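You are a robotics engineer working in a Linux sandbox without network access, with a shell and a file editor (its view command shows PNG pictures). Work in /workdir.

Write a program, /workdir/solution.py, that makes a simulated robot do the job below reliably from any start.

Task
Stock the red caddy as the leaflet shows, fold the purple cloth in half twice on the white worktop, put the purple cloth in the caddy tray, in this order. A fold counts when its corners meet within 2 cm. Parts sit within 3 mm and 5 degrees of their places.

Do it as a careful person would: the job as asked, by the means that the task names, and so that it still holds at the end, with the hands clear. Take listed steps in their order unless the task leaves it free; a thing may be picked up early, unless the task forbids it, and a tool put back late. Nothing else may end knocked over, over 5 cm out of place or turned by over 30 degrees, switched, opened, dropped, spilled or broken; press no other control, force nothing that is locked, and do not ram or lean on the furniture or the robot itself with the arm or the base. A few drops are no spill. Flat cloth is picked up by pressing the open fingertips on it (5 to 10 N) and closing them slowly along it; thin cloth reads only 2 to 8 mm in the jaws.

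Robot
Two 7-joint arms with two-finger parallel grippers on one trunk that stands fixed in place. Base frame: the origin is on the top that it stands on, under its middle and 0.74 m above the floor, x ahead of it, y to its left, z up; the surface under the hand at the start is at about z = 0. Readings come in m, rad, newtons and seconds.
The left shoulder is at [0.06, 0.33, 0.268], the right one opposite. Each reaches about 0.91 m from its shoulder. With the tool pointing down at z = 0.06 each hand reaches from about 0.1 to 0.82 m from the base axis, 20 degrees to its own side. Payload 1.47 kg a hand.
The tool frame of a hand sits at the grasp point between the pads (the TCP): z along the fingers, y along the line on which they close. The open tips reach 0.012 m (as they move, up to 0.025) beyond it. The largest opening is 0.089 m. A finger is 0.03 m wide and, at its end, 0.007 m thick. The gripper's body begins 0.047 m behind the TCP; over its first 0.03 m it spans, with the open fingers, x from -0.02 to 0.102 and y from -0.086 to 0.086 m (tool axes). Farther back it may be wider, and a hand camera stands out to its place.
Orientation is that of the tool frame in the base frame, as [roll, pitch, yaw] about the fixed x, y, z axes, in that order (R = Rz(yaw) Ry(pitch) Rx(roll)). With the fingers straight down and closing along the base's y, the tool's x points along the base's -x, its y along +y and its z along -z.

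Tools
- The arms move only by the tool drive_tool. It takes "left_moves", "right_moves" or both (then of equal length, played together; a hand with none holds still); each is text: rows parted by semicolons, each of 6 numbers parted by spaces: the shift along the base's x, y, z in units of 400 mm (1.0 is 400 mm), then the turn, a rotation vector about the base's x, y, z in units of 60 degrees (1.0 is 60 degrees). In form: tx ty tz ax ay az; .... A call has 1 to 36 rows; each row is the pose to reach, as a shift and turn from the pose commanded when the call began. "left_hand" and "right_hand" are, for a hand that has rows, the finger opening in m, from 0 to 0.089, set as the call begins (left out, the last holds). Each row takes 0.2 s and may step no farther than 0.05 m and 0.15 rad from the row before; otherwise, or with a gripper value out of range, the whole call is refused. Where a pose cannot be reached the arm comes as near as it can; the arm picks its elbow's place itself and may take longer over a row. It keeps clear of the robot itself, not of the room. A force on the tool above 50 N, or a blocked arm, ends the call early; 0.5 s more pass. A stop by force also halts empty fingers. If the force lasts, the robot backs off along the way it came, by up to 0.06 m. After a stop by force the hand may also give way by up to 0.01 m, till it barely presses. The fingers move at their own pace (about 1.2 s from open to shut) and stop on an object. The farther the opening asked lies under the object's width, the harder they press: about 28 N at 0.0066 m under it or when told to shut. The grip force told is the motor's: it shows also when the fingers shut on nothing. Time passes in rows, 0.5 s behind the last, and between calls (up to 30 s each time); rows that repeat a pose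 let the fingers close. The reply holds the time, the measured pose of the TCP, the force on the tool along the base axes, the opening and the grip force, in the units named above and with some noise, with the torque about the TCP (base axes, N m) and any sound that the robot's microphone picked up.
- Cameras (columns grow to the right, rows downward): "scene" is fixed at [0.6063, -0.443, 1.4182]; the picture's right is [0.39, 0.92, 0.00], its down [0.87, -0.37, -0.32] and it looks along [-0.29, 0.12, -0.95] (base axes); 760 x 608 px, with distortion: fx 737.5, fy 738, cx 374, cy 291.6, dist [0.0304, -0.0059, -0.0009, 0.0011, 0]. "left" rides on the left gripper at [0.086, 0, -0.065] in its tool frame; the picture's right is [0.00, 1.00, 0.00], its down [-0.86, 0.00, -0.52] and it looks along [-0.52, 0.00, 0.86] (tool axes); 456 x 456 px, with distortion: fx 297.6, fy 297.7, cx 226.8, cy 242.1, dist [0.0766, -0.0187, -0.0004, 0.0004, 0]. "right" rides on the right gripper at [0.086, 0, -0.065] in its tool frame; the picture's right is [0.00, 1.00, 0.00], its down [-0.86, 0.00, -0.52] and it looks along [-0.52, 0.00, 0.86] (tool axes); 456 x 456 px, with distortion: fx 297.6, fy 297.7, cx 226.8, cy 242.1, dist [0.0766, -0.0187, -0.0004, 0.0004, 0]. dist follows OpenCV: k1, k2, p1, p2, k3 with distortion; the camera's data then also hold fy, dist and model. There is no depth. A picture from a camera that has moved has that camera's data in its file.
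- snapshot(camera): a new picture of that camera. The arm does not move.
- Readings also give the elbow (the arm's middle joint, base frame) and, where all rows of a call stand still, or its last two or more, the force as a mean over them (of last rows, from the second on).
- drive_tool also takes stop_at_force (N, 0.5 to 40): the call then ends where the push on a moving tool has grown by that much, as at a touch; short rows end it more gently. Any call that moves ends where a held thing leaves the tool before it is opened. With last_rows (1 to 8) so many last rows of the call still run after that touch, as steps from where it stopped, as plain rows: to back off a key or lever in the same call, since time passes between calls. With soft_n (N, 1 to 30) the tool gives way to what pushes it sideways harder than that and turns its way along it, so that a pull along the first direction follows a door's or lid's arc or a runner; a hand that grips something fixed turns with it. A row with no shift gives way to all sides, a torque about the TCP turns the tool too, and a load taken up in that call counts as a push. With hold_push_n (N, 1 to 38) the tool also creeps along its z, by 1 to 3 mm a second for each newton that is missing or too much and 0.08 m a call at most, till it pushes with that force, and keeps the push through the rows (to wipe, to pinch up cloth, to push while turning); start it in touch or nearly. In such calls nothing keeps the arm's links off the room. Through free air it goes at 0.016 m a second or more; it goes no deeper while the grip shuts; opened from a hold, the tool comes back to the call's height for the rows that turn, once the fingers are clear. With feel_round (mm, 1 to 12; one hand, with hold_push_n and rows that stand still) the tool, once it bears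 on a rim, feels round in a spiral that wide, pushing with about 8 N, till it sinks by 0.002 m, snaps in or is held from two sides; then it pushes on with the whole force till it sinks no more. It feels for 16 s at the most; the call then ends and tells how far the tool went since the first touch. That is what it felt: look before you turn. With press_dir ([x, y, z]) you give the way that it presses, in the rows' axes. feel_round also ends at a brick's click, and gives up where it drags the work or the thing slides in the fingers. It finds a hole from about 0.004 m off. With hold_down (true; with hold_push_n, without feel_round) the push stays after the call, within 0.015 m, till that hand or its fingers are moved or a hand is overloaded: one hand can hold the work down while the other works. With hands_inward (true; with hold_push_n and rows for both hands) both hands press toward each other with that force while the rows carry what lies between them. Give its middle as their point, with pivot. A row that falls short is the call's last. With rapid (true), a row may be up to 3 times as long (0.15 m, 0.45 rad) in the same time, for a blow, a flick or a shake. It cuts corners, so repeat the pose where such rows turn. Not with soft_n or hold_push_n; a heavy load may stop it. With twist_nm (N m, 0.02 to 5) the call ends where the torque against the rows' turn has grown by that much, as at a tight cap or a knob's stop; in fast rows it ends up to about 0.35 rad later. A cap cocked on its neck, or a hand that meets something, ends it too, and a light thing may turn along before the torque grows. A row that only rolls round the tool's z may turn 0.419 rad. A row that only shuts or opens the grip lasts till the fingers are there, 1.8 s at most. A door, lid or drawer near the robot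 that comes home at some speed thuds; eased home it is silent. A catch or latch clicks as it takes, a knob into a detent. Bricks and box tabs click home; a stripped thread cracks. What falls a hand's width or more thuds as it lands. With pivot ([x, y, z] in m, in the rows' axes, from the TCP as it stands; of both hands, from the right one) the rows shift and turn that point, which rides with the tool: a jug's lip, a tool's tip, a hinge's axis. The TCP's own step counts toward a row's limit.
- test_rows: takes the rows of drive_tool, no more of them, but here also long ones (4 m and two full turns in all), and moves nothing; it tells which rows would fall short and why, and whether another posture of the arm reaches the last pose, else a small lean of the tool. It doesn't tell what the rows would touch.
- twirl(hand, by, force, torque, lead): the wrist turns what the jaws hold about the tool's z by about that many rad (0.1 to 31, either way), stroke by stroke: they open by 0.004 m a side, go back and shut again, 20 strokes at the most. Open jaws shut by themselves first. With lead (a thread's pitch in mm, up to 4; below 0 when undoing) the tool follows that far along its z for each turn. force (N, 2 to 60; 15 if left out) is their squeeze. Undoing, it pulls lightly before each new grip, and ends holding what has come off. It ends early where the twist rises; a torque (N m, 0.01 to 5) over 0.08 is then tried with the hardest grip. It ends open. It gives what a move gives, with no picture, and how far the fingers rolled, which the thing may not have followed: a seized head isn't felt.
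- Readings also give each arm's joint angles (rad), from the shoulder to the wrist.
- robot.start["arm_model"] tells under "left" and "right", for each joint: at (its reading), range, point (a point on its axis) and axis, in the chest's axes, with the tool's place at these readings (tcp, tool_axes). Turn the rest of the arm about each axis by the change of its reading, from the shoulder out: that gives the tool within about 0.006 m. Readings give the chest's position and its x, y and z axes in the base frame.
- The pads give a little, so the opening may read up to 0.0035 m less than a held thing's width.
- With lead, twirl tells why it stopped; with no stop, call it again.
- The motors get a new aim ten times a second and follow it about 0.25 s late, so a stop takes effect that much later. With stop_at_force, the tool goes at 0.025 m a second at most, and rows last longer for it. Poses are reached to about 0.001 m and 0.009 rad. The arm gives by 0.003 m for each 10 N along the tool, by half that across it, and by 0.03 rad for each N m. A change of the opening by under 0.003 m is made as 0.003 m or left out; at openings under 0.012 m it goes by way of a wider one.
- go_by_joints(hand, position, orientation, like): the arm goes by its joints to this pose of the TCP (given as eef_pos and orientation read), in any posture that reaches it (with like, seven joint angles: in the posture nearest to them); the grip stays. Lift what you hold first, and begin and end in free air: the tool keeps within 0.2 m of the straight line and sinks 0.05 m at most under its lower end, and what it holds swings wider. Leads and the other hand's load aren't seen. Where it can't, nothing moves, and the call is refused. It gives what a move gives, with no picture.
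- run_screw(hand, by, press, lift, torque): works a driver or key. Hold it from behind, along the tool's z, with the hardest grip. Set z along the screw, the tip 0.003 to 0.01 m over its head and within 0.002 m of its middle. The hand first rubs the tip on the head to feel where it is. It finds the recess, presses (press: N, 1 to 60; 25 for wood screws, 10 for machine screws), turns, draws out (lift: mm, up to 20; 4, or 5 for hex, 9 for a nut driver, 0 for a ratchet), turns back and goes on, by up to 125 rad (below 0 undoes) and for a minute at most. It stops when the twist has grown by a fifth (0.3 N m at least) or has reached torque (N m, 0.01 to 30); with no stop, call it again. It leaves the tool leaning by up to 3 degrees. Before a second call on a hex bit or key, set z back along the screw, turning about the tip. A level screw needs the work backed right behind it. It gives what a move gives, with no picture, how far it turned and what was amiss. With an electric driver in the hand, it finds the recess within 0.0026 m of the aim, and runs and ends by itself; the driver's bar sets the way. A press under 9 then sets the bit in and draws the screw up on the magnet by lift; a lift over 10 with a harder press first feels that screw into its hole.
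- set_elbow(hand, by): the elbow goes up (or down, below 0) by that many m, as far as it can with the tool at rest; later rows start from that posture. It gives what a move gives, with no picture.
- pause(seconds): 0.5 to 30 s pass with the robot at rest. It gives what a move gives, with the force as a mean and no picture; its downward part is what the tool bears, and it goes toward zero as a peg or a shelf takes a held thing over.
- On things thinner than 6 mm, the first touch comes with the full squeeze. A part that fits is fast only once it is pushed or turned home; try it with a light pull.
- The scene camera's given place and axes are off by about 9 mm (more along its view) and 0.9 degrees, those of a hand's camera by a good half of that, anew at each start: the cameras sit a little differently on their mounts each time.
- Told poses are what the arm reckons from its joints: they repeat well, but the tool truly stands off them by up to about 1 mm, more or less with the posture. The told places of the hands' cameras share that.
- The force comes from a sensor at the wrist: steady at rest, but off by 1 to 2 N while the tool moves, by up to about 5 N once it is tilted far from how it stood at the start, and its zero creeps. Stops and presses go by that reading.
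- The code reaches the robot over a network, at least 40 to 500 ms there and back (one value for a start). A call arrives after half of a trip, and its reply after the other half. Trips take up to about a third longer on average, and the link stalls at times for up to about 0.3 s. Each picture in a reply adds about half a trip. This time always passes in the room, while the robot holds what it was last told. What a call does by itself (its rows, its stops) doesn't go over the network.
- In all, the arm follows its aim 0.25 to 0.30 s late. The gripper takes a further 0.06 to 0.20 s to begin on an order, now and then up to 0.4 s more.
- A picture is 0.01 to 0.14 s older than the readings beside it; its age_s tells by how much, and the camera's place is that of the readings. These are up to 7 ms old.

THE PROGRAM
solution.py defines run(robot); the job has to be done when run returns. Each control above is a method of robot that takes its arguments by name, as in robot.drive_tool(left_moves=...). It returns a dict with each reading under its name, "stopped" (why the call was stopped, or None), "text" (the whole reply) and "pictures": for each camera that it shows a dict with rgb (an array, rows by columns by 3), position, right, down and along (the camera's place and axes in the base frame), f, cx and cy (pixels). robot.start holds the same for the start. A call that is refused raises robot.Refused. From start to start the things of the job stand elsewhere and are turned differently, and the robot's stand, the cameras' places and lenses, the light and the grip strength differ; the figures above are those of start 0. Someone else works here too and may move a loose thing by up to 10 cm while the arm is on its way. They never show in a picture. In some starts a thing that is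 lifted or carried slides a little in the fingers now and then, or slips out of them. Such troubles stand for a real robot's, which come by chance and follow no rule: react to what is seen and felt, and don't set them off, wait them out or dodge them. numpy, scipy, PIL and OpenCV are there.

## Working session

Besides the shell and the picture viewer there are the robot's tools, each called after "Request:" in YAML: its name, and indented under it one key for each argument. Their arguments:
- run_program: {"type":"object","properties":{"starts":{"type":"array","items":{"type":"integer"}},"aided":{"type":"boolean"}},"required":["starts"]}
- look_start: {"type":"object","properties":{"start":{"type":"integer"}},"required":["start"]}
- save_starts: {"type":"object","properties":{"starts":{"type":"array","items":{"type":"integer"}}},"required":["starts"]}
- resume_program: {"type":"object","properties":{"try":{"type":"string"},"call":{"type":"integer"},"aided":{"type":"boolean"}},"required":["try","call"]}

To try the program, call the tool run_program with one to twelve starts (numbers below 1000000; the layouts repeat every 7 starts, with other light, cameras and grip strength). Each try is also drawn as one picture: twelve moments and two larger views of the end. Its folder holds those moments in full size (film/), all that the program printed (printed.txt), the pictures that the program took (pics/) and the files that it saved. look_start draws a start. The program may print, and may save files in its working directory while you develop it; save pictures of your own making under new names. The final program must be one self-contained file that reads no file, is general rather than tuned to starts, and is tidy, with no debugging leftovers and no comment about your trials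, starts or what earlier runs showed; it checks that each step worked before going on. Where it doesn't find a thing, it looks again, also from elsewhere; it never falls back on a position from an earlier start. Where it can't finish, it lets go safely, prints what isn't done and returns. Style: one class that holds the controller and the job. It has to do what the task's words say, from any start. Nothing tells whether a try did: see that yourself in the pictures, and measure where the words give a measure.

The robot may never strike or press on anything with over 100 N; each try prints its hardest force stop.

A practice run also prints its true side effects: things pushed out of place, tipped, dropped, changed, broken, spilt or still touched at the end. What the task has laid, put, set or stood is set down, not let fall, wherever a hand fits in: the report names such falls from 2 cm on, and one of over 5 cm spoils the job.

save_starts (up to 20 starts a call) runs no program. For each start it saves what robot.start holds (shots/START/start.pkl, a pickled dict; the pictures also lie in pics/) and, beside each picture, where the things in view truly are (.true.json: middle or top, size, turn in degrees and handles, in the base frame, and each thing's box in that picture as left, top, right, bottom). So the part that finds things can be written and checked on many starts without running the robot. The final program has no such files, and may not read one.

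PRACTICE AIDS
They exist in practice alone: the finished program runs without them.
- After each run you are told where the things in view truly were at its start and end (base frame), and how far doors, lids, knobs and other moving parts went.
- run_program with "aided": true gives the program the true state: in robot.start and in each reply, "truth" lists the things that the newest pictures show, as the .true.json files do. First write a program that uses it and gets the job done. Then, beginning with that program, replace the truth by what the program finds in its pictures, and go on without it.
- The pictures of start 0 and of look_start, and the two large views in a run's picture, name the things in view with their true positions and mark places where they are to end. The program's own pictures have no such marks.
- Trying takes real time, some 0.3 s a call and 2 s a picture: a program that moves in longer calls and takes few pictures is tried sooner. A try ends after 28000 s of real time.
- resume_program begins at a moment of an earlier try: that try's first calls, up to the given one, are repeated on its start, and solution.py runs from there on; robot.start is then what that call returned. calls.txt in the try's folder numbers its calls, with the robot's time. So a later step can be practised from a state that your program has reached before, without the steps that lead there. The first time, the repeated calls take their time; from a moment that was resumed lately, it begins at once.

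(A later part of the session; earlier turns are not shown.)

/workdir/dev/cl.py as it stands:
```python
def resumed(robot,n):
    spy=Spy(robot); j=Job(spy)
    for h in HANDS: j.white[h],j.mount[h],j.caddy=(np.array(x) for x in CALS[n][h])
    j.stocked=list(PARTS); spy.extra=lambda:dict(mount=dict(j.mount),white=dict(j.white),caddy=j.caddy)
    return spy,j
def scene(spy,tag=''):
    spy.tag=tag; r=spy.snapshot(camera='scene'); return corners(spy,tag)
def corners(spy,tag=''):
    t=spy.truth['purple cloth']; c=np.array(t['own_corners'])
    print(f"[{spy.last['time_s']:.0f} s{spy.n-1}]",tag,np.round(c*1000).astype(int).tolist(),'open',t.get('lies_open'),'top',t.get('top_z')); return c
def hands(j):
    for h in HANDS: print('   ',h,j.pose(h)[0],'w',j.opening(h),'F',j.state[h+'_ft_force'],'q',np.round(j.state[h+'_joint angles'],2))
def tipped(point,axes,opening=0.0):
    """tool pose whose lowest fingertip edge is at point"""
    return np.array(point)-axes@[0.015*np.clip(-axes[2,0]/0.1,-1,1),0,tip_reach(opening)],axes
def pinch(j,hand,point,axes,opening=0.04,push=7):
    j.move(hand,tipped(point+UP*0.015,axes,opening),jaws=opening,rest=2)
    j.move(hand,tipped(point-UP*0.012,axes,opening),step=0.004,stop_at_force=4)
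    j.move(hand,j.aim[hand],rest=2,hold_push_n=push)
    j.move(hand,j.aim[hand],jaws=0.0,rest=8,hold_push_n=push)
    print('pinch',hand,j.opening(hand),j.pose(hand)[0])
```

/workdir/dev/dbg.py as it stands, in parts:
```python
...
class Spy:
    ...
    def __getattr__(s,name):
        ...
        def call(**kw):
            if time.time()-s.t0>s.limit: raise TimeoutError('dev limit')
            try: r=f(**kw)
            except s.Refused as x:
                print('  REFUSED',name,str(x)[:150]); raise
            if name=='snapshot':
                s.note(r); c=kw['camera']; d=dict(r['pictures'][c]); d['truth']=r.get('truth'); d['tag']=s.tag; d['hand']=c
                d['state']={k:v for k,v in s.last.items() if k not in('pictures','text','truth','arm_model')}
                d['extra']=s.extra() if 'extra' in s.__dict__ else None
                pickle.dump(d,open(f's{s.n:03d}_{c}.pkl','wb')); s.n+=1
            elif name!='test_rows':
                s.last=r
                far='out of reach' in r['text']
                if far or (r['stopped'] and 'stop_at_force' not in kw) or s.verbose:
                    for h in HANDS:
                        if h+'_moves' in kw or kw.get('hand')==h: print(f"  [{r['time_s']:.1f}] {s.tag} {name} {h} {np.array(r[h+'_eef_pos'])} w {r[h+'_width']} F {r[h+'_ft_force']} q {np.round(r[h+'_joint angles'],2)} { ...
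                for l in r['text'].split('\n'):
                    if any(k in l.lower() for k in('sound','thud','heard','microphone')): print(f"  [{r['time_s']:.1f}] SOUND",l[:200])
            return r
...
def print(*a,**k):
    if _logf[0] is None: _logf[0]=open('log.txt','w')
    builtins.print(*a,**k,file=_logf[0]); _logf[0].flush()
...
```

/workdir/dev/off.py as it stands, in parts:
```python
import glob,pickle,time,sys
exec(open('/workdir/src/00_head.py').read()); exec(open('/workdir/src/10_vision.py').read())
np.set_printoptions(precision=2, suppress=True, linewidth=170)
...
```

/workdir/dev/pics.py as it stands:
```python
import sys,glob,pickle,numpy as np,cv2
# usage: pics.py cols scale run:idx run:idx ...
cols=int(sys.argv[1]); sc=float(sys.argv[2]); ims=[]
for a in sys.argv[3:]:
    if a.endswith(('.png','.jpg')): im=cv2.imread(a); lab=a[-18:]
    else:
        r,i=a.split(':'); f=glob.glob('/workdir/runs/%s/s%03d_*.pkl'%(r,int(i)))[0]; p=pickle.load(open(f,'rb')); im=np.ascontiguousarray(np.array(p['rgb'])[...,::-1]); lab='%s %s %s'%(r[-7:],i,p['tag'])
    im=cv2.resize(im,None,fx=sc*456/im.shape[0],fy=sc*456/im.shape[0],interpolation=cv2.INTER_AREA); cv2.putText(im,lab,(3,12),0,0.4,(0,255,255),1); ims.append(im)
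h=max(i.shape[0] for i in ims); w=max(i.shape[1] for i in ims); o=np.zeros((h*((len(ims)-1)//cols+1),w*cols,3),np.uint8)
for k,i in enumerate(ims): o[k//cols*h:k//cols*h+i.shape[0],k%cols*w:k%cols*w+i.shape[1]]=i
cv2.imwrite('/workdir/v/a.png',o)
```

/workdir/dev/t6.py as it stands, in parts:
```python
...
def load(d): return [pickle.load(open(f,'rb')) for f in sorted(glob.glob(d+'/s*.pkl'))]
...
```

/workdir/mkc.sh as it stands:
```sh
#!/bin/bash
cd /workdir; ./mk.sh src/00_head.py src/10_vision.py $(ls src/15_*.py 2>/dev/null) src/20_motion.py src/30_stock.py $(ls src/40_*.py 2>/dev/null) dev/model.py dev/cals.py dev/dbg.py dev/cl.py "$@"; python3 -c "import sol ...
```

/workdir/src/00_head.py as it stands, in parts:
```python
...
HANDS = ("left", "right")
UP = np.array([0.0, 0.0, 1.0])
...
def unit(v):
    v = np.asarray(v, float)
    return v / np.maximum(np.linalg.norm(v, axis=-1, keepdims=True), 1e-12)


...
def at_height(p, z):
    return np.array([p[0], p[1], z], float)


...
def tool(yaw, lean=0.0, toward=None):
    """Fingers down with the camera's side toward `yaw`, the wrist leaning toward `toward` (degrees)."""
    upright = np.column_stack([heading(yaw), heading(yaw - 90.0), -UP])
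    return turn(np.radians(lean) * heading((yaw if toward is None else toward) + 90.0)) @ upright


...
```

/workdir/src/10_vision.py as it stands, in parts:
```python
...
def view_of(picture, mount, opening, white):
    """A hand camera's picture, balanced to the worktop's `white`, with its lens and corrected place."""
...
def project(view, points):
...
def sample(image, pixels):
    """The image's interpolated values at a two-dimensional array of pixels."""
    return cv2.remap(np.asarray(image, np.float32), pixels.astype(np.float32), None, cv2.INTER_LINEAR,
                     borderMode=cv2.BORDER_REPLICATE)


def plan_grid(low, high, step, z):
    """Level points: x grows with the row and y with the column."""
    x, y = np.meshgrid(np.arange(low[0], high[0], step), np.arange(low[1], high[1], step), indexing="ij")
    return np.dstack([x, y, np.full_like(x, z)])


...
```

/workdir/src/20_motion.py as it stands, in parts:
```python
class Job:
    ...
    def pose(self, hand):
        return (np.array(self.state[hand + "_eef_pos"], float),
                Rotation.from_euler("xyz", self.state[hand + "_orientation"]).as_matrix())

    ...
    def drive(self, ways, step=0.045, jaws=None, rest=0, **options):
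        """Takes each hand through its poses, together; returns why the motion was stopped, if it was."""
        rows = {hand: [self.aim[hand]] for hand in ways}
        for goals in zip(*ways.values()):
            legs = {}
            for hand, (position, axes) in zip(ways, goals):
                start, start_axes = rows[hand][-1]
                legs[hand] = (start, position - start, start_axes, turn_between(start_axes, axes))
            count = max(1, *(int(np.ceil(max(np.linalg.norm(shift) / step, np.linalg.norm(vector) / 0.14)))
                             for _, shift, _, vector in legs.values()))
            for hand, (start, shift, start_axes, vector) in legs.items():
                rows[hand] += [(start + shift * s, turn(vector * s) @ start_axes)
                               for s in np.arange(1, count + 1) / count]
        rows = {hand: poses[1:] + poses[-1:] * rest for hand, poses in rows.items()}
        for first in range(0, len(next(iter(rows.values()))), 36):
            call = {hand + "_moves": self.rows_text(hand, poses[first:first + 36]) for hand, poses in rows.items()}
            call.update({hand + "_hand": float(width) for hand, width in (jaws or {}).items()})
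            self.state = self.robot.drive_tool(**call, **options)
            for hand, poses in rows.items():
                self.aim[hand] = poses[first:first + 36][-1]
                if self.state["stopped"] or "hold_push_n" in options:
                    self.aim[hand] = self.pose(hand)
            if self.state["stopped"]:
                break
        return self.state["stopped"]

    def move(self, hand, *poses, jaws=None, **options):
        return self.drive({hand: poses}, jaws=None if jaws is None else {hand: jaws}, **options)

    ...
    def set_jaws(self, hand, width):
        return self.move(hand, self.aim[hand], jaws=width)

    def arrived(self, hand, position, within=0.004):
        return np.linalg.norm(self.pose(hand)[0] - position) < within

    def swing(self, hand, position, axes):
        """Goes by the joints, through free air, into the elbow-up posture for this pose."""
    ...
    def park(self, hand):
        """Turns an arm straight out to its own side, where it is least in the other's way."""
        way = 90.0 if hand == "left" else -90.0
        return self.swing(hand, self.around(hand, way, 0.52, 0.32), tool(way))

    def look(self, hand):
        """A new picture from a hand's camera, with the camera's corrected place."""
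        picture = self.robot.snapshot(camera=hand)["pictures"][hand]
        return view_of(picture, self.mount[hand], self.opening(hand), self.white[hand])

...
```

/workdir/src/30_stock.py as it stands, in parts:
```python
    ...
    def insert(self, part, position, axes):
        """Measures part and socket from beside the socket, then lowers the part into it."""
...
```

View /workdir/v/a.png

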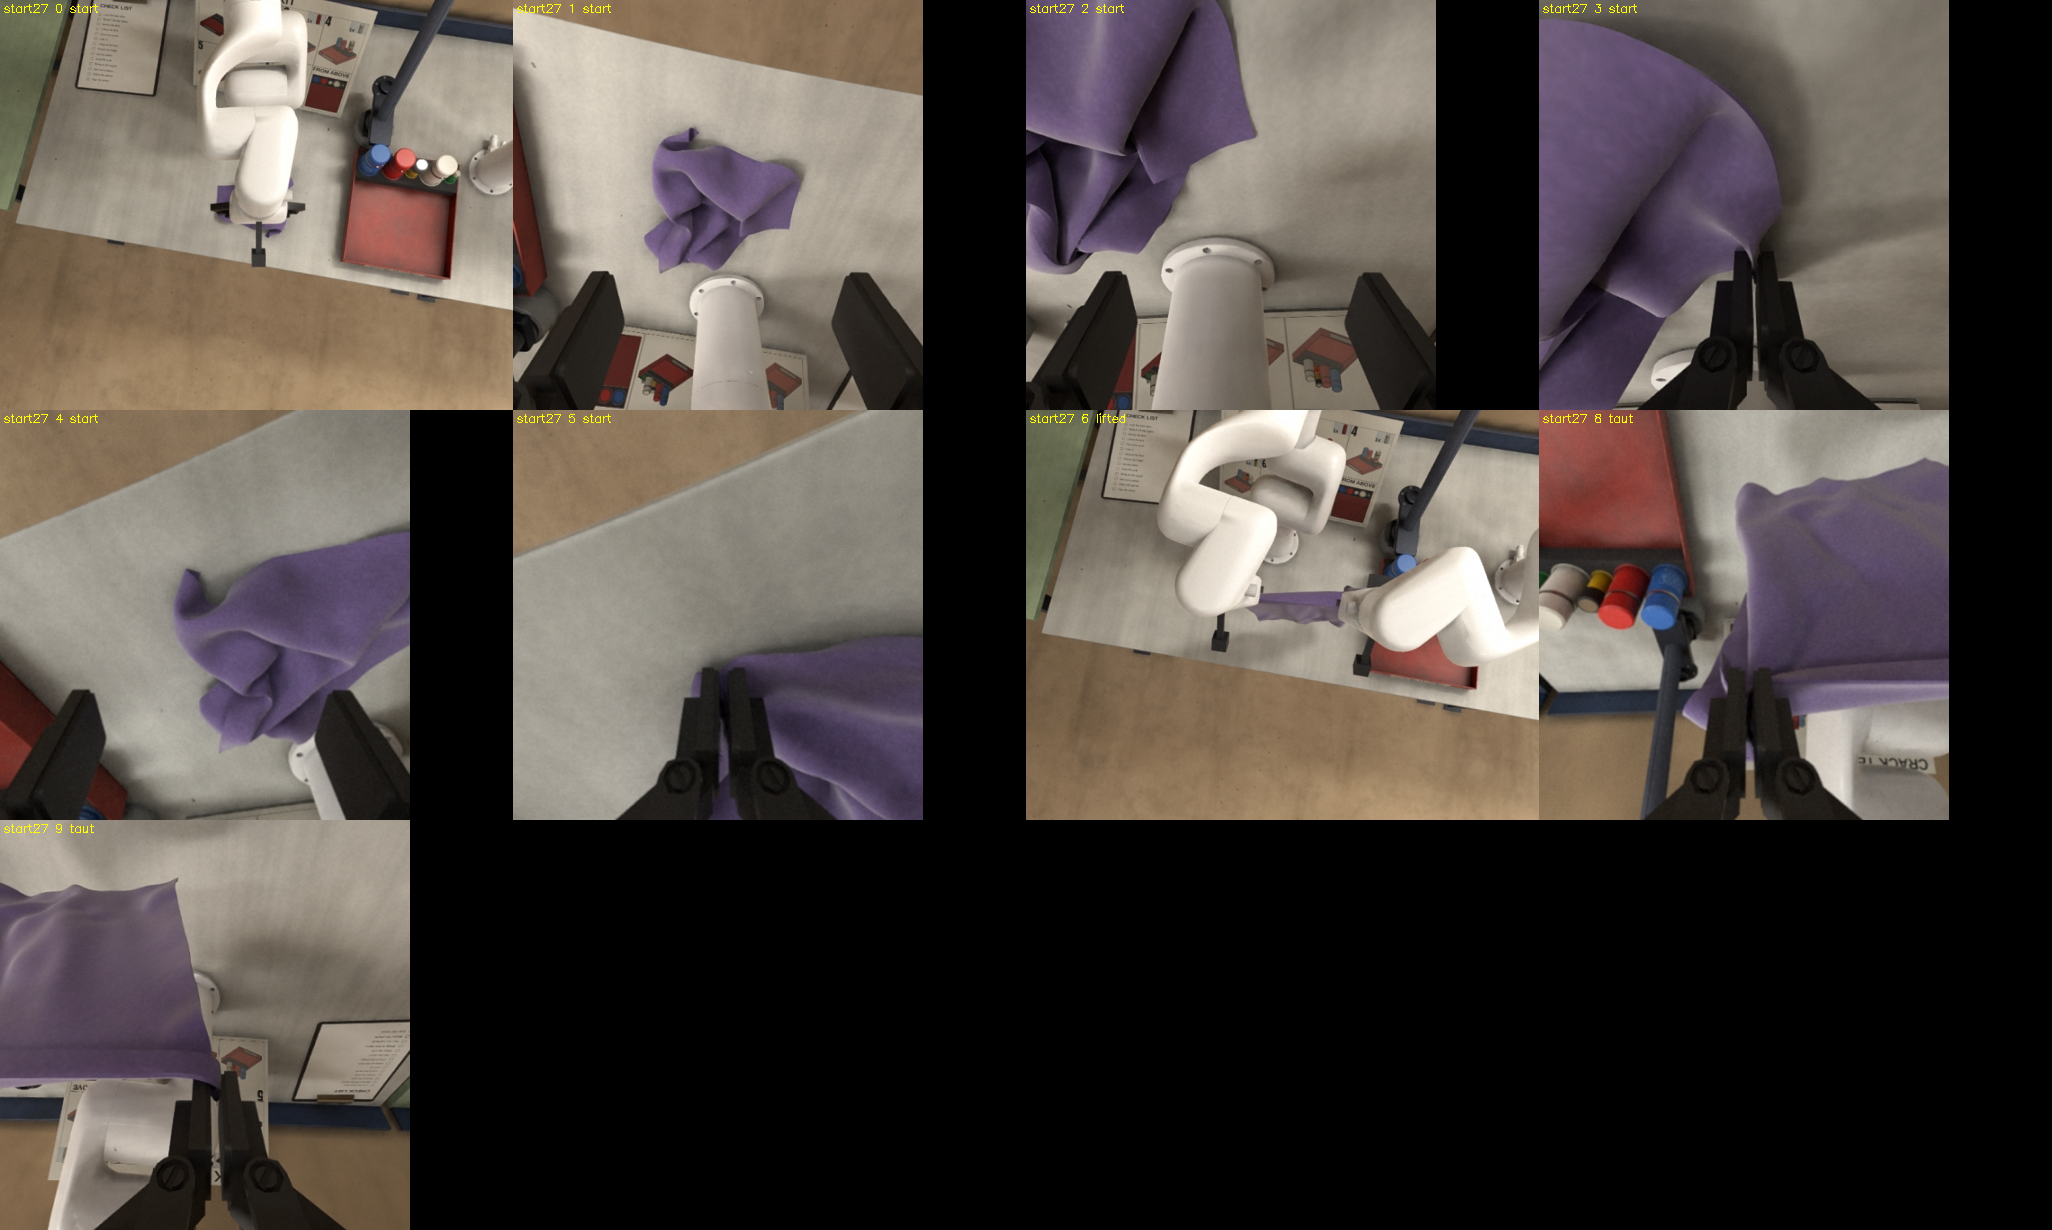

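View /workdir/runs/018_start27/film.png

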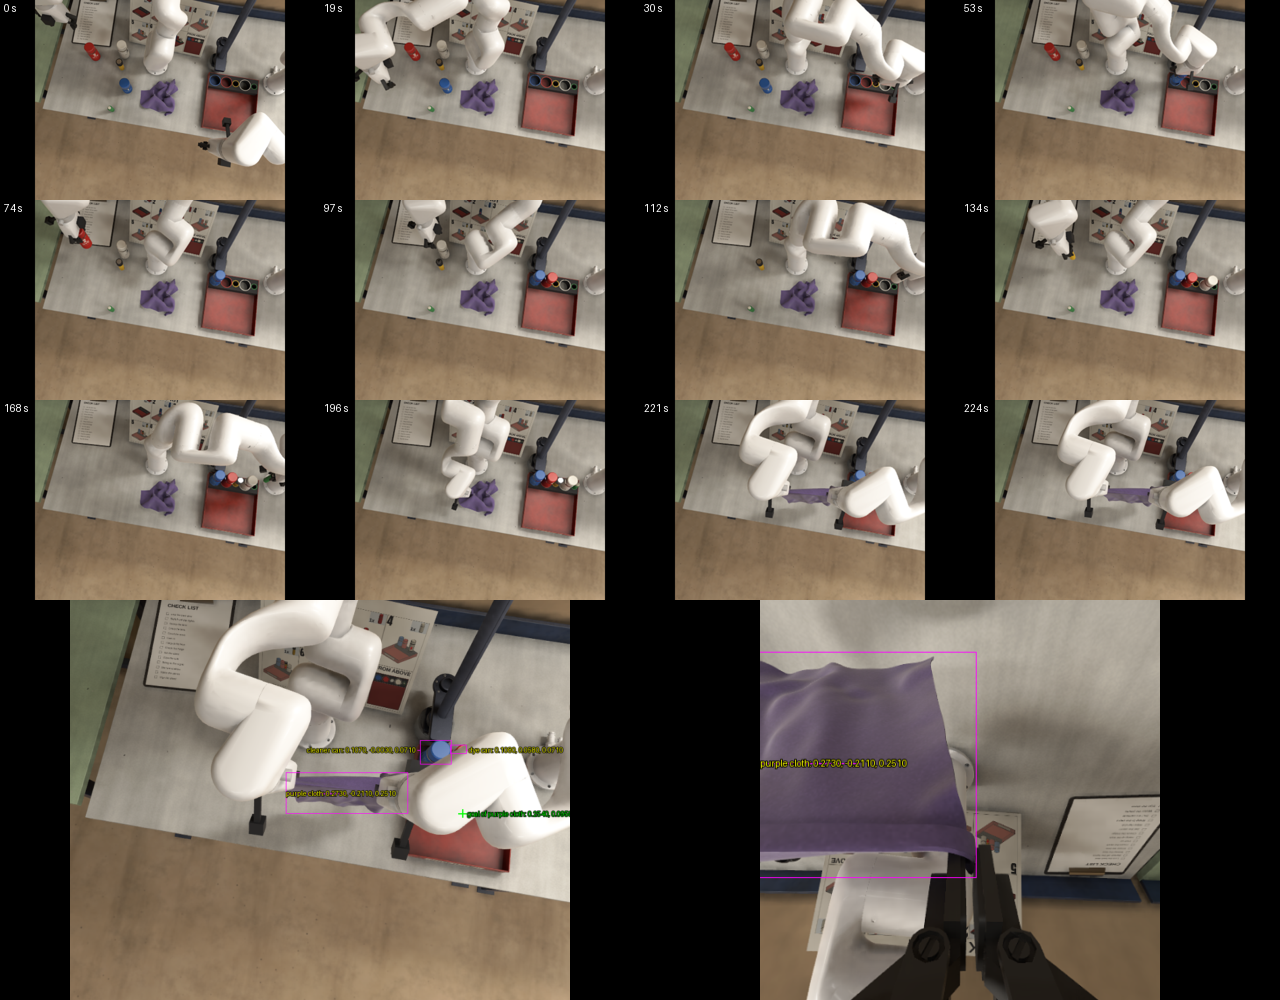

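```bash
cd /workdir; tail -12 runs/018_start27/calls.txt | cut -c1-150; python3 -c "
import pickle
p=pickle.load(open('runs/018_start27/s007_scene.pkl','rb'))
for t in p['truth']:
    if 'cloth' in t['name']: print(t)
p=pickle.load(open('runs/018_start27/s001_right.pkl','rb'))
for t in p['truth']:
    if 'cloth' in t['name']: print(t)
"; cat dev/cals.py | cut -c1-250
```

```text
114 202.8 s snapshot
115 204.6 s drive_tool
116 206.4 s drive_tool
117 207.7 s drive_tool
118 215.1 s drive_tool
119 215.3 s snapshot
120 220.6 s drive_tool
121 220.8 s snapshot
122 222.7 s drive_tool
123 222.9 s snapshot
124 223.2 s snapshot
125 223.6 s snapshot
{'name': 'purple cloth', 'centre': [0.273, -0.211, 0.251], 'corners': [[0.304, -0.368, 0.357], [0.261, -0.095, 0.359], [0.196, -0.134, 0.145], [0.287, -0.369, 0.367]], 'top_z': 0.384, 'own_corners': [[0.287, -0.33, 0.08], [0.198, -0.13, 0.121], [0.286, -0.115, 0.34], [0.293, -0.369, 0.358]], 'lies_open': 0.11}
{'name': 'purple cloth', 'centre': [0.227, -0.266, 0.019], 'corners': [[0.313, -0.36, 0.019], [0.315, -0.201, 0.019], [0.13, -0.217, 0.018], [0.223, -0.389, 0.002]], 'top_z': 0.061, 'own_corners': [[0.198, -0.319, 0.001], [0.143, -0.22, 0.001], [0.334, -0.242, 0.001], [0.223, -0.389, 0.002]], 'lies_open': 0.28}
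CALS={26: {'left': [[192.0, 183.0, 167.0], [-0.00109, -0.001, -0.00296, -0.00464, 0.00785, 0.00036], [0.10752, 0.0952, 0.27396]], 'right': [[203.0, 193.0, 176.0], [0.00067, 0.00099, 0.01311, -0.00116, 0.00385, -0.00272], [0.10861, 0.09505, 0.01283]]}
```

```bash
cd /workdir; cat > dev/c2.py <<'E'
def both(j,x,z,yl,yr,RL,RR):
    return {'left':tipped([x,yl,z],RL),'right':tipped([x,yr,z],RR)}
def path(j,pts,yl,yr,RL,RR,**k):
    return j.drive({'left':[tipped([x,yl,z],RL) for x,z in pts],'right':[tipped([x,yr,z],RR) for x,z in pts]},**k)
def run(robot):
    spy,j=resumed(robot,27)
    R=tool(0,15)
    yl,yr=-0.137,-0.363
    path(j,[(0.3,0.36)],yl,yr,R,R,rest=6); scene(spy,'relaxed'); hands(j)
    path(j,[(0.36,0.36),(0.26,0.36),(0.36,0.36),(0.3,0.36)],yl,yr,R,R,rest=8); scene(spy,'shaken'); j.look('left')
    path(j,[(0.45,0.36),(0.45,0.06)],yl,yr,R,R,rest=4); scene(spy,'over edge'); hands(j)
    path(j,[(0.30,0.05),(0.2,0.06)],yl,yr,R,R,step=0.02,rest=4); scene(spy,'dragged'); j.look('left'); j.look('right'); hands(j)
    path(j,[(0.18,0.17)],yl,yr,R,R,step=0.02,rest=4); scene(spy,'dragged2'); j.look('left'); j.look('right'); hands(j)
    print('real',time.time()-spy.t0)
E
./mkc.sh dev/c2.py
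```

```text
(no output)
```

Request:
resume_program:
  try: "018_start27"
  call: 125
  aided: true

```text
start 27: the program ran to its end; ended at 239 s after 15 calls; force stops 0; side effects: wiping cloth is still touched; picture: runs/019_start27/film.png
truly, at the start (base frame, m): cleaner can middle [0.228, -0.463, 0.067], turned 131.0 degrees; dye can middle [0.075, -0.676, 0.067], turned 136.0 degrees; developer can middle [0.033, -0.518, 0.067], turned 167.0 degrees; pocket lamp middle [0.115, -0.518, 0.052], turned 96.0 degrees; marking crayon middle [0.355, -0.521, 0.043], turned 116.0 degrees; purple cloth middle [0.227, -0.266, 0.019], its own corners [[0.198, -0.319, 0.001], [0.143, -0.22, 0.001], [0.334, -0.242, 0.001], [0.223, -0.389, 0.002]], 28% lying open; white worktop top [0.044, -0.24, 0.0], turned 90.0 degrees; caddy tray top [0.254, 0.095, 0.004], turned 90.0 degrees; clipboard middle [-0.148, -0.73, 0.009], turned 94.0 degrees; red caddy middle [0.217, 0.095, 0.021], turned 90.0 degrees
truly, at the end (base frame, m): cleaner can middle [0.107, -0.003, 0.071], turned 179.0 degrees; dye can middle [0.108, 0.058, 0.071], turned -62.0 degrees; developer can middle [0.108, 0.157, 0.071], turned -50.0 degrees; pocket lamp middle [0.108, 0.108, 0.056], turned -100.0 degrees; marking crayon middle [0.107, 0.204, 0.047], turned 67.0 degrees; purple cloth middle [0.108, -0.213, 0.361], its own corners [[0.14, -0.332, 0.191], [0.026, -0.123, 0.228], [0.119, -0.129, 0.447], [0.138, -0.367, 0.471]], 11% lying open; white worktop top [0.044, -0.24, 0.0], turned 90.0 degrees; caddy tray top [0.254, 0.095, 0.004], turned 90.0 degrees
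```

```bash
cd /workdir; cat runs/019_start27/log.txt; python3 dev/pics.py 4 0.8 019_start27:{0,1,2,3,4,5,6,7} && echo ok
```

```text
[223 s0] relaxed [[295, -328, 79], [190, -121, 123], [292, -130, 339], [296, -367, 361]] open 0.12 top 0.387
    left [ 0.2929 -0.1329  0.387 ] w 0.0033 F [0.6, -7.6, -0.1] q [0.95 0.33 0.06 1.16 0.21 1.81 1.04]
    right [ 0.2921 -0.3664  0.3885] w 0.0027 F [-1.0, 7.9, -0.9] q [-0.21 -0.56  0.06  2.06 -0.01  1.9  -0.16]
[228 s1] shaken [[292, -329, 78], [192, -126, 121], [293, -129, 339], [296, -367, 361]] open 0.12 top 0.387
  [229.9] shaken drive_tool left [ 0.3876 -0.1329  0.3857] w 0.0033 F [1.5, -8.6, 0.0] q [0.84 0.79 0.06 0.4  0.19 2.12 0.97] SHORT 
  [229.9] shaken drive_tool right [ 0.4048 -0.3645  0.3884] w 0.0033 F [-1.7, 9.0, -0.5] q [-0.21 -0.19  0.11  1.75 -0.01  1.84 -0.1 ] SHORT 
[230 s3] over edge [[375, -337, 82], [267, -137, 126], [387, -130, 338], [409, -365, 361]] open 0.17 top 0.386
    left [ 0.3876 -0.1329  0.3857] w 0.0033 F [1.5, -8.6, 0.0] q [0.84 0.79 0.06 0.4  0.19 2.12 0.97]
    right [ 0.4048 -0.3645  0.3884] w 0.0033 F [-1.7, 9.0, -0.5] q [-0.21 -0.19  0.11  1.75 -0.01  1.84 -0.1 ]
[235 s4] dragged [[148, -332, 82], [39, -128, 121], [138, -129, 338], [158, -367, 361]] open 0.12 top 0.387
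    left [ 0.1386 -0.1327  0.3863] w 0.0033 F [2.2, -11.5, -0.1] q [1.14 0.05 0.13 1.54 0.25 1.64 1.29]
    right [ 0.1547 -0.3663  0.388 ] w 0.0033 F [-2.0, 11.4, -0.4] q [-0.22 -0.99  0.    2.27 -0.06  2.12 -0.24]
[238 s7] dragged2 [[139, -333, 191], [26, -124, 228], [119, -129, 447], [138, -367, 471]] open 0.11 top 0.496
    left [ 0.119  -0.1325  0.4953] w 0.0033 F [2.0, -11.5, -0.1] q [1.16 0.21 0.17 1.   0.25 1.99 1.43]
    right [ 0.134  -0.3663  0.4984] w 0.0033 F [-2.0, 11.6, -0.5] q [-0.21 -0.82 -0.    1.82 -0.09  2.39 -0.27]
real 74.69170546531677
ok
```

View /workdir/v/a.png

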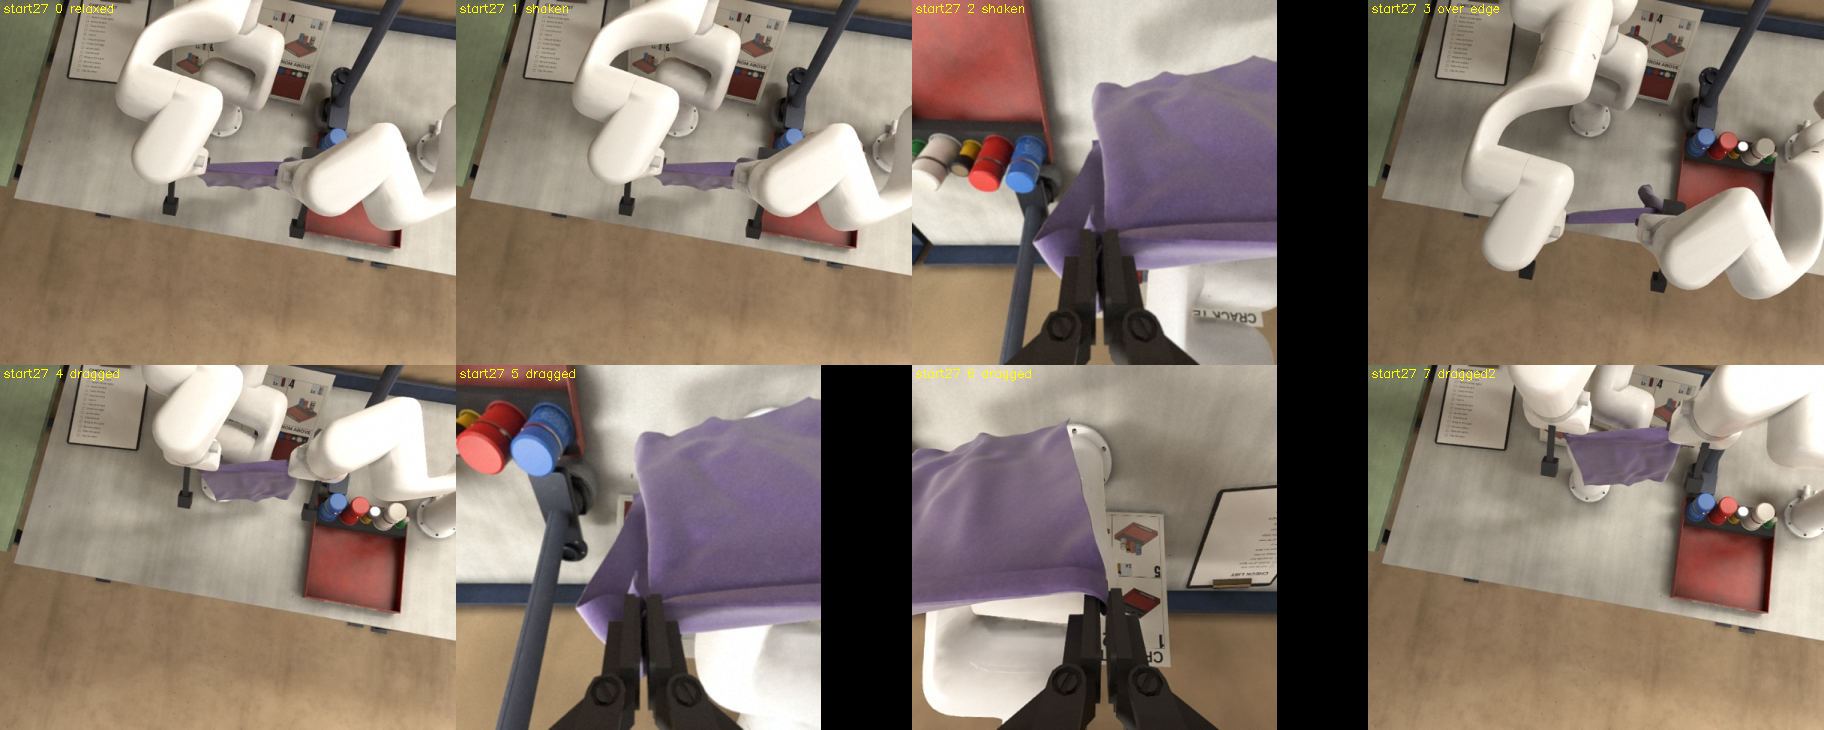

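```bash
cd /workdir; python3 - <<'E'
s=open('src/20_motion.py').read()
old=s[s.index("            for hand, poses in rows.items():\n                self.aim[hand] = poses[first"):s.index("    def move(self")]
new='''            astray = "out of reach" in self.state["text"] or self.state["stopped"]
            for hand, poses in rows.items():
                self.aim[hand] = poses[first:first + 36][-1]
                if astray or "hold_push_n" in options or not self.arrived(hand, self.aim[hand][0], 0.008):
                    self.aim[hand] = self.pose(hand)
            if astray:
                break
        return self.state["stopped"]

'''
s=s.replace(old,new); open('src/20_motion.py','w').write(s)
s=open('dev/dbg.py').read()
s=s.replace("                for l in r['text'].split('\\n'):","                if far and s.verbose is not None: print('     ',[l[:300] for l in r['text'].split('\\n') if 'reach' in l])\n                for l in r['text'].split('\\n'):")
open('dev/dbg.py','w').write(s)
E
cat >> dev/cl.py <<'E'
def path(j,pts,yl,yr,RL,RR,**k):
    return j.drive({'left':[tipped([x,yl,z],RL) for x,z in pts],'right':[tipped([x,yr,z],RR) for x,z in pts]},**k)
def overview(j,spy,tag):
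    j.park('left'); j.swing('right',np.array([0.30,-0.24,0.27]),tool(0,-8)); spy.tag=tag; v=j.look('right'); corners(spy,tag); return v
E
cat > dev/c2.py <<'E'
def run(robot):
    spy,j=resumed(robot,27)
    R=tool(0,15); R0=tool(0,0)
    yl,yr=-0.14,-0.36
    path(j,[(0.3,0.36),(0.16,0.34),(0.16,0.27)],yl,yr,R,R,rest=3); scene(spy,'touch'); hands(j)
    j.drive({'left':[tipped([0.28,yl,0.11],R0),tipped([0.40,yl,0.012],R0)],'right':[tipped([0.28,yr,0.11],R0),tipped([0.40,yr,0.012],R0)]},step=0.02,rest=2); scene(spy,'down'); hands(j)
    j.drive({h:[j.aim[h]] for h in HANDS},jaws={h:0.04 for h in HANDS}); j.look('left'); j.look('right'); corners(spy,'open')
    j.drive({h:[(j.aim[h][0]+UP*0.12,j.aim[h][1])] for h in HANDS},step=0.02,jaws={h:0.04 for h in HANDS}); j.look('left'); j.look('right'); corners(spy,'up')
    j.set_jaws('right',0.089)
    overview(j,spy,'flat')
    print('real',time.time()-spy.t0)
E
./mkc.sh dev/c2.py
```

```text
(no output)
```

Request:
resume_program:
  try: "018_start27"
  call: 125
  aided: true

```text
start 27: the program ran to its end; ended at 243 s after 14 calls; force stops 0; side effects: none; picture: runs/020_start27/film.png
truly, at the start (base frame, m): cleaner can middle [0.228, -0.463, 0.067], turned 131.0 degrees; dye can middle [0.075, -0.676, 0.067], turned 136.0 degrees; developer can middle [0.033, -0.518, 0.067], turned 167.0 degrees; pocket lamp middle [0.115, -0.518, 0.052], turned 96.0 degrees; marking crayon middle [0.355, -0.521, 0.043], turned 116.0 degrees; purple cloth middle [0.227, -0.266, 0.019], its own corners [[0.198, -0.319, 0.001], [0.143, -0.22, 0.001], [0.334, -0.242, 0.001], [0.223, -0.389, 0.002]], 28% lying open; white worktop top [0.044, -0.24, 0.0], turned 90.0 degrees; caddy tray top [0.254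, 0.095, 0.004], turned 90.0 degrees; clipboard middle [-0.148, -0.73, 0.009], turned 94.0 degrees; red caddy middle [0.217, 0.095, 0.021], turned 90.0 degrees
truly, at the end (base frame, m): cleaner can middle [0.107, -0.003, 0.071], turned 179.0 degrees; dye can middle [0.108, 0.058, 0.071], turned -62.0 degrees; developer can middle [0.108, 0.157, 0.071], turned -50.0 degrees; pocket lamp middle [0.108, 0.108, 0.056], turned -100.0 degrees; marking crayon middle [0.107, 0.204, 0.047], turned 67.0 degrees; purple cloth middle [0.288, -0.233, 0.008], its own corners [[0.133, -0.334, 0.001], [0.13, -0.187, 0.021], [0.405, -0.141, 0.001], [0.418, -0.371, -0.02]], 61% lying open; white worktop top [0.044, -0.24, 0.0], turned 90.0 degrees; caddy tray top [0.254, 0.095, 0.004], turned 90.0 degrees; red caddy middle [0.217, 0.095, 0.021], turned 90.0 degrees
```

```bash
cd /workdir; cat runs/020_start27/log.txt; python3 dev/pics.py 3 1.0 020_start27:{1,2,3,4,5,6} && echo ok
```

```text
[224 s0] touch [[139, -325, 1], [62, -111, 32], [154, -131, 249], [156, -366, 271]] open 0.12 top 0.298
    left [ 0.1542 -0.1354  0.2971] w 0.0033 F [0.4, -5.1, -0.2] q [1.08 0.06 0.18 1.78 0.24 1.41 1.21]
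    right [ 0.1522 -0.3656  0.2981] w 0.0027 F [-0.5, 5.6, -0.6] q [-0.21 -1.14  0.    2.59 -0.06  1.95 -0.21]
[229 s1] down [[133, -334, 1], [131, -189, 21], [406, -142, 1], [412, -365, 12]] open 0.61 top 0.041
    left [ 0.4016 -0.1364  0.0367] w 0.0033 F [0.4, -4.2, 0.2] q [ 0.94  0.61 -0.    1.76  0.    0.78  0.95]
    right [ 0.4008 -0.3645  0.0372] w 0.0024 F [-0.2, 3.9, -0.5] q [-0.16 -0.    0.06  2.71 -0.01  0.44 -0.08]
[232 s3] open [[133, -334, 1], [130, -187, 21], [405, -141, 1], [418, -371, -20]] open 0.61 top 0.04
[234 s5] up [[133, -334, 1], [130, -187, 21], [405, -141, 1], [418, -371, -20]] open 0.61 top 0.04
[243 s6] flat [[133, -334, 1], [130, -187, 21], [405, -141, 1], [418, -371, -20]] open 0.61 top 0.04
real 65.49311804771423
ok
```

View /workdir/v/a.png

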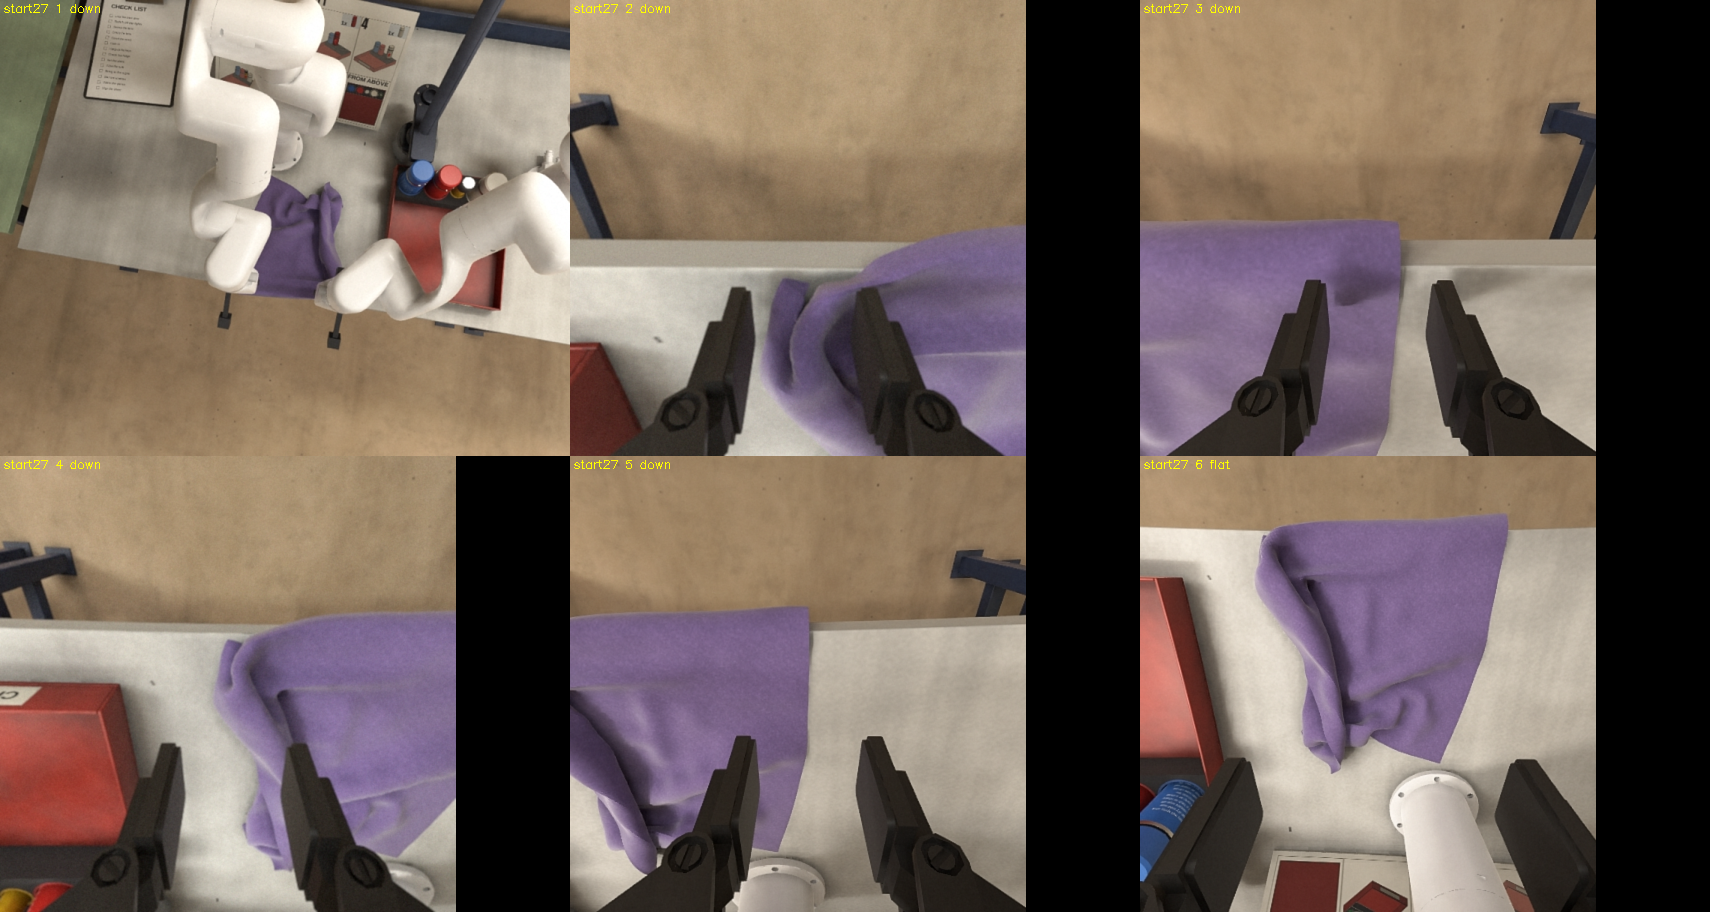

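```bash
cd /workdir; cat dev/t7.py | head -30; cat > dev/cv.py <<'E'
import sys,glob,pickle,numpy as np,cv2
sys.path.insert(0,'/workdir')
import os
src=''.join(open(f).read() for f in ['/workdir/src/00_head.py','/workdir/src/10_vision.py']+glob.glob('/workdir/src/15_*.py'))
exec(src)
np.set_printoptions(precision=4, suppress=True, linewidth=170)
def load(run,i):
    p=pickle.load(open(glob.glob('/workdir/runs/%s/s%03d_*.pkl'%(run,i))[0],'rb')); h=p['hand']
    v=view_of(p,p['extra']['mount'][h],p['state'][h+'_width'],p['extra']['white'][h]); v.p=p
    t=[t for t in p['truth'] or [] if 'cloth' in t['name']]
    v.true=np.array(t[0]['own_corners']) if t else None
    return v
def bgr(rgb,g=200): return np.ascontiguousarray(np.clip(rgb[...,::-1]*g,0,255).astype(np.uint8))
def plan(v,low=(0.05,-0.5),high=(0.45,-0.03),step=0.0005,z=0.002):
    g=plan_grid(low,high,step,z); im=bgr(sample(v.rgb,project(v,g)),260)
    if v.true is not None:
        for k,c in enumerate(v.true):
            q=(int((c[1]-low[1])/step),int((c[0]-low[0])/step)); cv2.circle(im,q,5,(0,255,255),1); cv2.putText(im,str(k),(q[0]+6,q[1]),0,0.5,(0,255,255),1)
    return im
E
python3 - <<'E'
exec(open('/workdir/dev/cv.py').read())
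a=plan(load('018_start27',1),(0.1,-0.42),(0.37,-0.17),0.0004); b=plan(load('018_start27',4),(0.1,-0.42),(0.37,-0.17),0.0004)
cv2.imwrite('/workdir/v/a.png',np.hstack([a,b]))
E
```

```text
exec(open('/workdir/dev/t6.py').read().split('for d,i,k')[0])
res={}
for d in sorted(glob.glob('runs/015*')):
  for p in load(d):
    if p['tag']!='is_seated': continue
    view=V(p); T={t['name']:t for t in p['truth']}
    for k,part in enumerate(PARTS):
        seat=on_caddy(p['extra']['caddy'],0,part.seat,FLOOR_Z)
        places = np.vstack([seat + plan_grid((-0.003, -0.003), (0.0035, 0.0035), 0.001, rise).reshape(-1, 3) for rise in RIM_Z - FLOOR_Z + np.arange(0.0, 0.045, 0.002)])
        if not paint_share(view,above_rim(part),(seat+UP*0.0375)[None],UP[None])[1][0]: continue
        foot,_,sc=best_pose([view],above_rim(part),*standing_poses(places))
        true=NAMES[k] in T and np.linalg.norm(np.array(T[NAMES[k]]['centre'])[:2]-seat[:2])<0.01
        res.setdefault((part.name,bool(true)),[]).append((sc,foot[2]-RIM_Z))
for k,v in sorted(res.items()): v=np.array(v); P(k,len(v),'score',np.percentile(v[:,0],[0,10,50,100]).round(2),'dz',np.percentile(v[:,1],[0,50,100]).round(3))
# why no 45 degree grasp
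st=pickle.load(open('shots/0/start.pkl','rb'))
class R: start=st
j=Job(R()); j.caddy=np.array([0.107,0.095,0.]); j.stocked=PARTS[:1]; part=PARTS[1]
foot,axis=np.array([0.2716,0.138,0.03]),unit([-0.41,-0.912,0])
axes=tool(bearing(axis)+180,-45); lowest=(hand_points(part.grip)@axes.T)[:,2].min(); depth=min(0.023,0.012+45/4000)
pos=foot+axis*0.109-axes[:,2]*(depth+lowest)/axes[2,2]; P(pos,lowest,clearance(hand_points(0.07)@axes.T+pos,j.obstacles()+TALL),j.posture('right',pos,axes))
```

View /workdir/v/a.png

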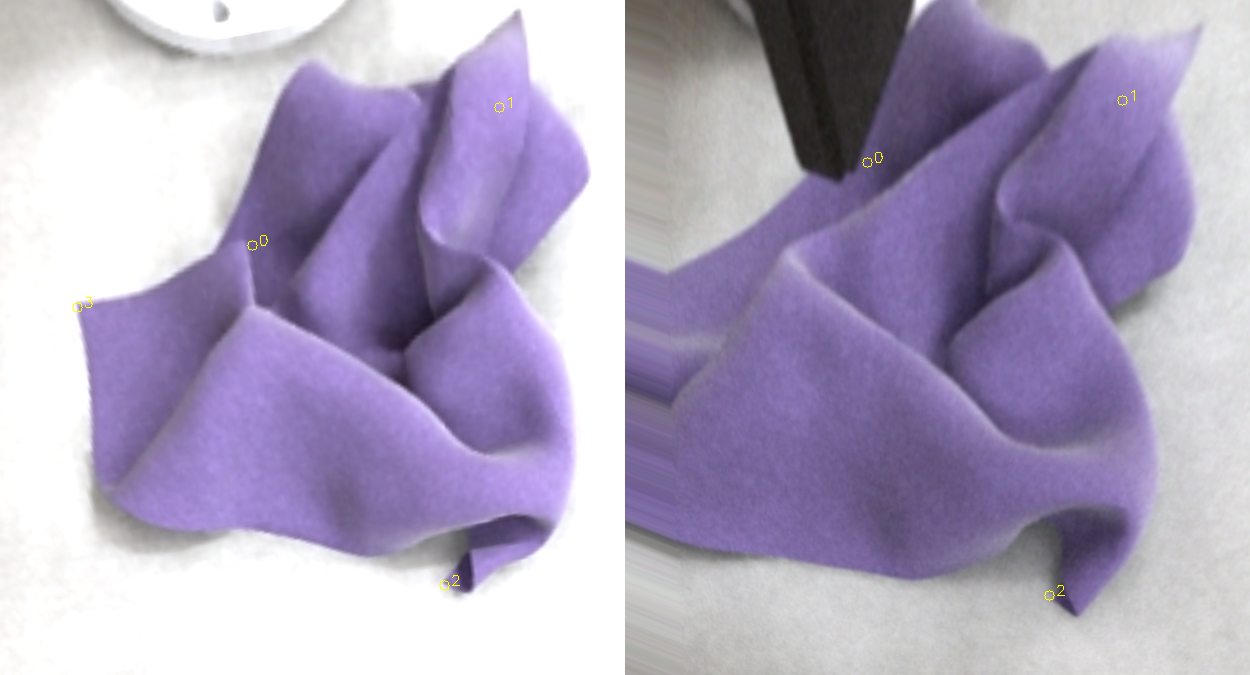

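```bash
cd /workdir; for n in 26 27 28 29; do sed -n '99,102p' runs/011_start$n/calls.txt | tr '\n' '|'; tail -1 runs/011_start$n/calls.txt; done
cat >> dev/cl.py <<'E'
def lay_forward(j,spy,yl,yr,RL,RR,x0=0.16,x1=0.40,hang=0.28):
    path(j,[(x0,hang+0.05),(x0,hang-0.01)],yl,yr,RL,RR,rest=3); corners(spy,'touch')
    path(j,[((x0+x1)/2,0.11),(x1,0.012)],yl,yr,RL,RR,step=0.02,rest=2)
def release(j,hs=HANDS,w=0.04,up=0.1):
    j.drive({h:[j.aim[h]] for h in hs},jaws={h:w for h in hs})
    j.drive({h:[(j.aim[h][0]+UP*up,j.aim[h][1])] for h in hs},step=0.025)
def taut(j,limit=3.0,step=0.008,most=30):
    for k in range(most):
        d=unit(j.aim['left'][0]-j.aim['right'][0])
        f=(np.array(j.state['right_ft_force'])-j.state['left_ft_force'])@d/2
        if f>limit: break
        j.drive({'left':[(j.aim['left'][0]+d*step/2,j.aim['left'][1])],'right':[(j.aim['right'][0]-d*step/2,j.aim['right'][1])]},rest=2)
    print('taut',np.linalg.norm(j.pose('left')[0]-j.pose('right')[0]),f)
E
cat > dev/c3.py <<'E'
def run(robot):
    spy,j=resumed(robot,27)
    c=scene(spy,'start')
    RL=tool(-47,0); RR=tool(-10,15)
    j.swing('right',*tipped([0.25,-0.5,0.2],RR))
    pl=np.array([0.339,-0.245,0])
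    j.swing('left',*tipped(pl+UP*0.08,RL)); j.look('left')
    pinch(j,'left',pl,RL); j.look('left')
    j.move('left',tipped(pl+(0.02,0.03,0.05),RL),step=0.015,rest=1); j.look('left'); c=corners(spy,'left up')
    pr=at_height(c[3],0)+(0.004,0.006,0)
    j.move('left',tipped([0.35,-0.15,0.05],RL),step=0.015,rest=1); j.look('left'); c=corners(spy,'left away')
    pr=at_height(c[3],0)+(0.004,0.006,0)
    j.swing('right',*tipped(pr+UP*0.1,RR)); j.look('right')
    pinch(j,'right',pr,RR); j.look('right')
    R=tool(0,0)
    j.drive({'left':[tipped([0.30,-0.12,0.34],R)],'right':[tipped([0.30,-0.34,0.34],R)]},step=0.025,rest=5)
    taut(j,2); scene(spy,'taut'); j.look('left'); j.look('right'); hands(j)
    print('real',time.time()-spy.t0)
E
./mkc.sh dev/c3.py
```

```text
99 168.8 s go_by_joints|100 170.5 s drive_tool|101 170.6 s snapshot|101 170.6 s snapshot
99 181.0 s go_by_joints|100 182.8 s drive_tool|101 183.0 s snapshot|101 183.0 s snapshot
99 166.6 s go_by_joints|100 168.7 s drive_tool|101 168.8 s snapshot|101 168.8 s snapshot
99 176.6 s go_by_joints|100 178.3 s drive_tool|101 178.4 s snapshot|101 178.4 s snapshot
```

Request:
resume_program:
  try: "011_start27"
  call: 100
  aided: true

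```text
start 27: the program ran to its end; ended at 262 s after 54 calls; force stops 0; side effects: wiping cloth is still touched; picture: runs/021_start27/film.png
truly, at the start (base frame, m): cleaner can middle [0.228, -0.463, 0.067], turned 131.0 degrees; dye can middle [0.075, -0.676, 0.067], turned 136.0 degrees; developer can middle [0.033, -0.518, 0.067], turned 167.0 degrees; pocket lamp middle [0.115, -0.518, 0.052], turned 96.0 degrees; marking crayon middle [0.355, -0.521, 0.043], turned 116.0 degrees; purple cloth middle [0.227, -0.266, 0.019], its own corners [[0.198, -0.319, 0.001], [0.143, -0.22, 0.001], [0.334, -0.242, 0.001], [0.223, -0.389, 0.002]], 28% lying open; white worktop top [0.044, -0.24, 0.0], turned 90.0 degrees; caddy tray top [0.254, 0.095, 0.004], turned 90.0 degrees; clipboard middle [-0.148, -0.73, 0.009], turned 94.0 degrees; red caddy middle [0.217, 0.095, 0.021], turned 90.0 degrees
truly, at the end (base frame, m): cleaner can middle [0.107, -0.003, 0.071], turned 179.0 degrees; dye can middle [0.108, 0.058, 0.071], turned -62.0 degrees; developer can middle [0.108, 0.157, 0.071], turned -50.0 degrees; pocket lamp middle [0.108, 0.108, 0.056], turned -100.0 degrees; marking crayon middle [0.107, 0.204, 0.047], turned 67.0 degrees; purple cloth middle [0.281, -0.008, 0.184], its own corners [[0.307, -0.085, 0.001], [0.225, -0.017, 0.085], [0.297, 0.013, 0.33], [0.328, -0.004, 0.135]], 12% lying open; white worktop top [0.044, -0.24, 0.0], turned 90.0 degrees; caddy tray top [0.254, 0.095, 0.004], turned 90.0 degrees; red caddy middle [0.217, 0.095, 0.021], turned 90.0 degrees
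```

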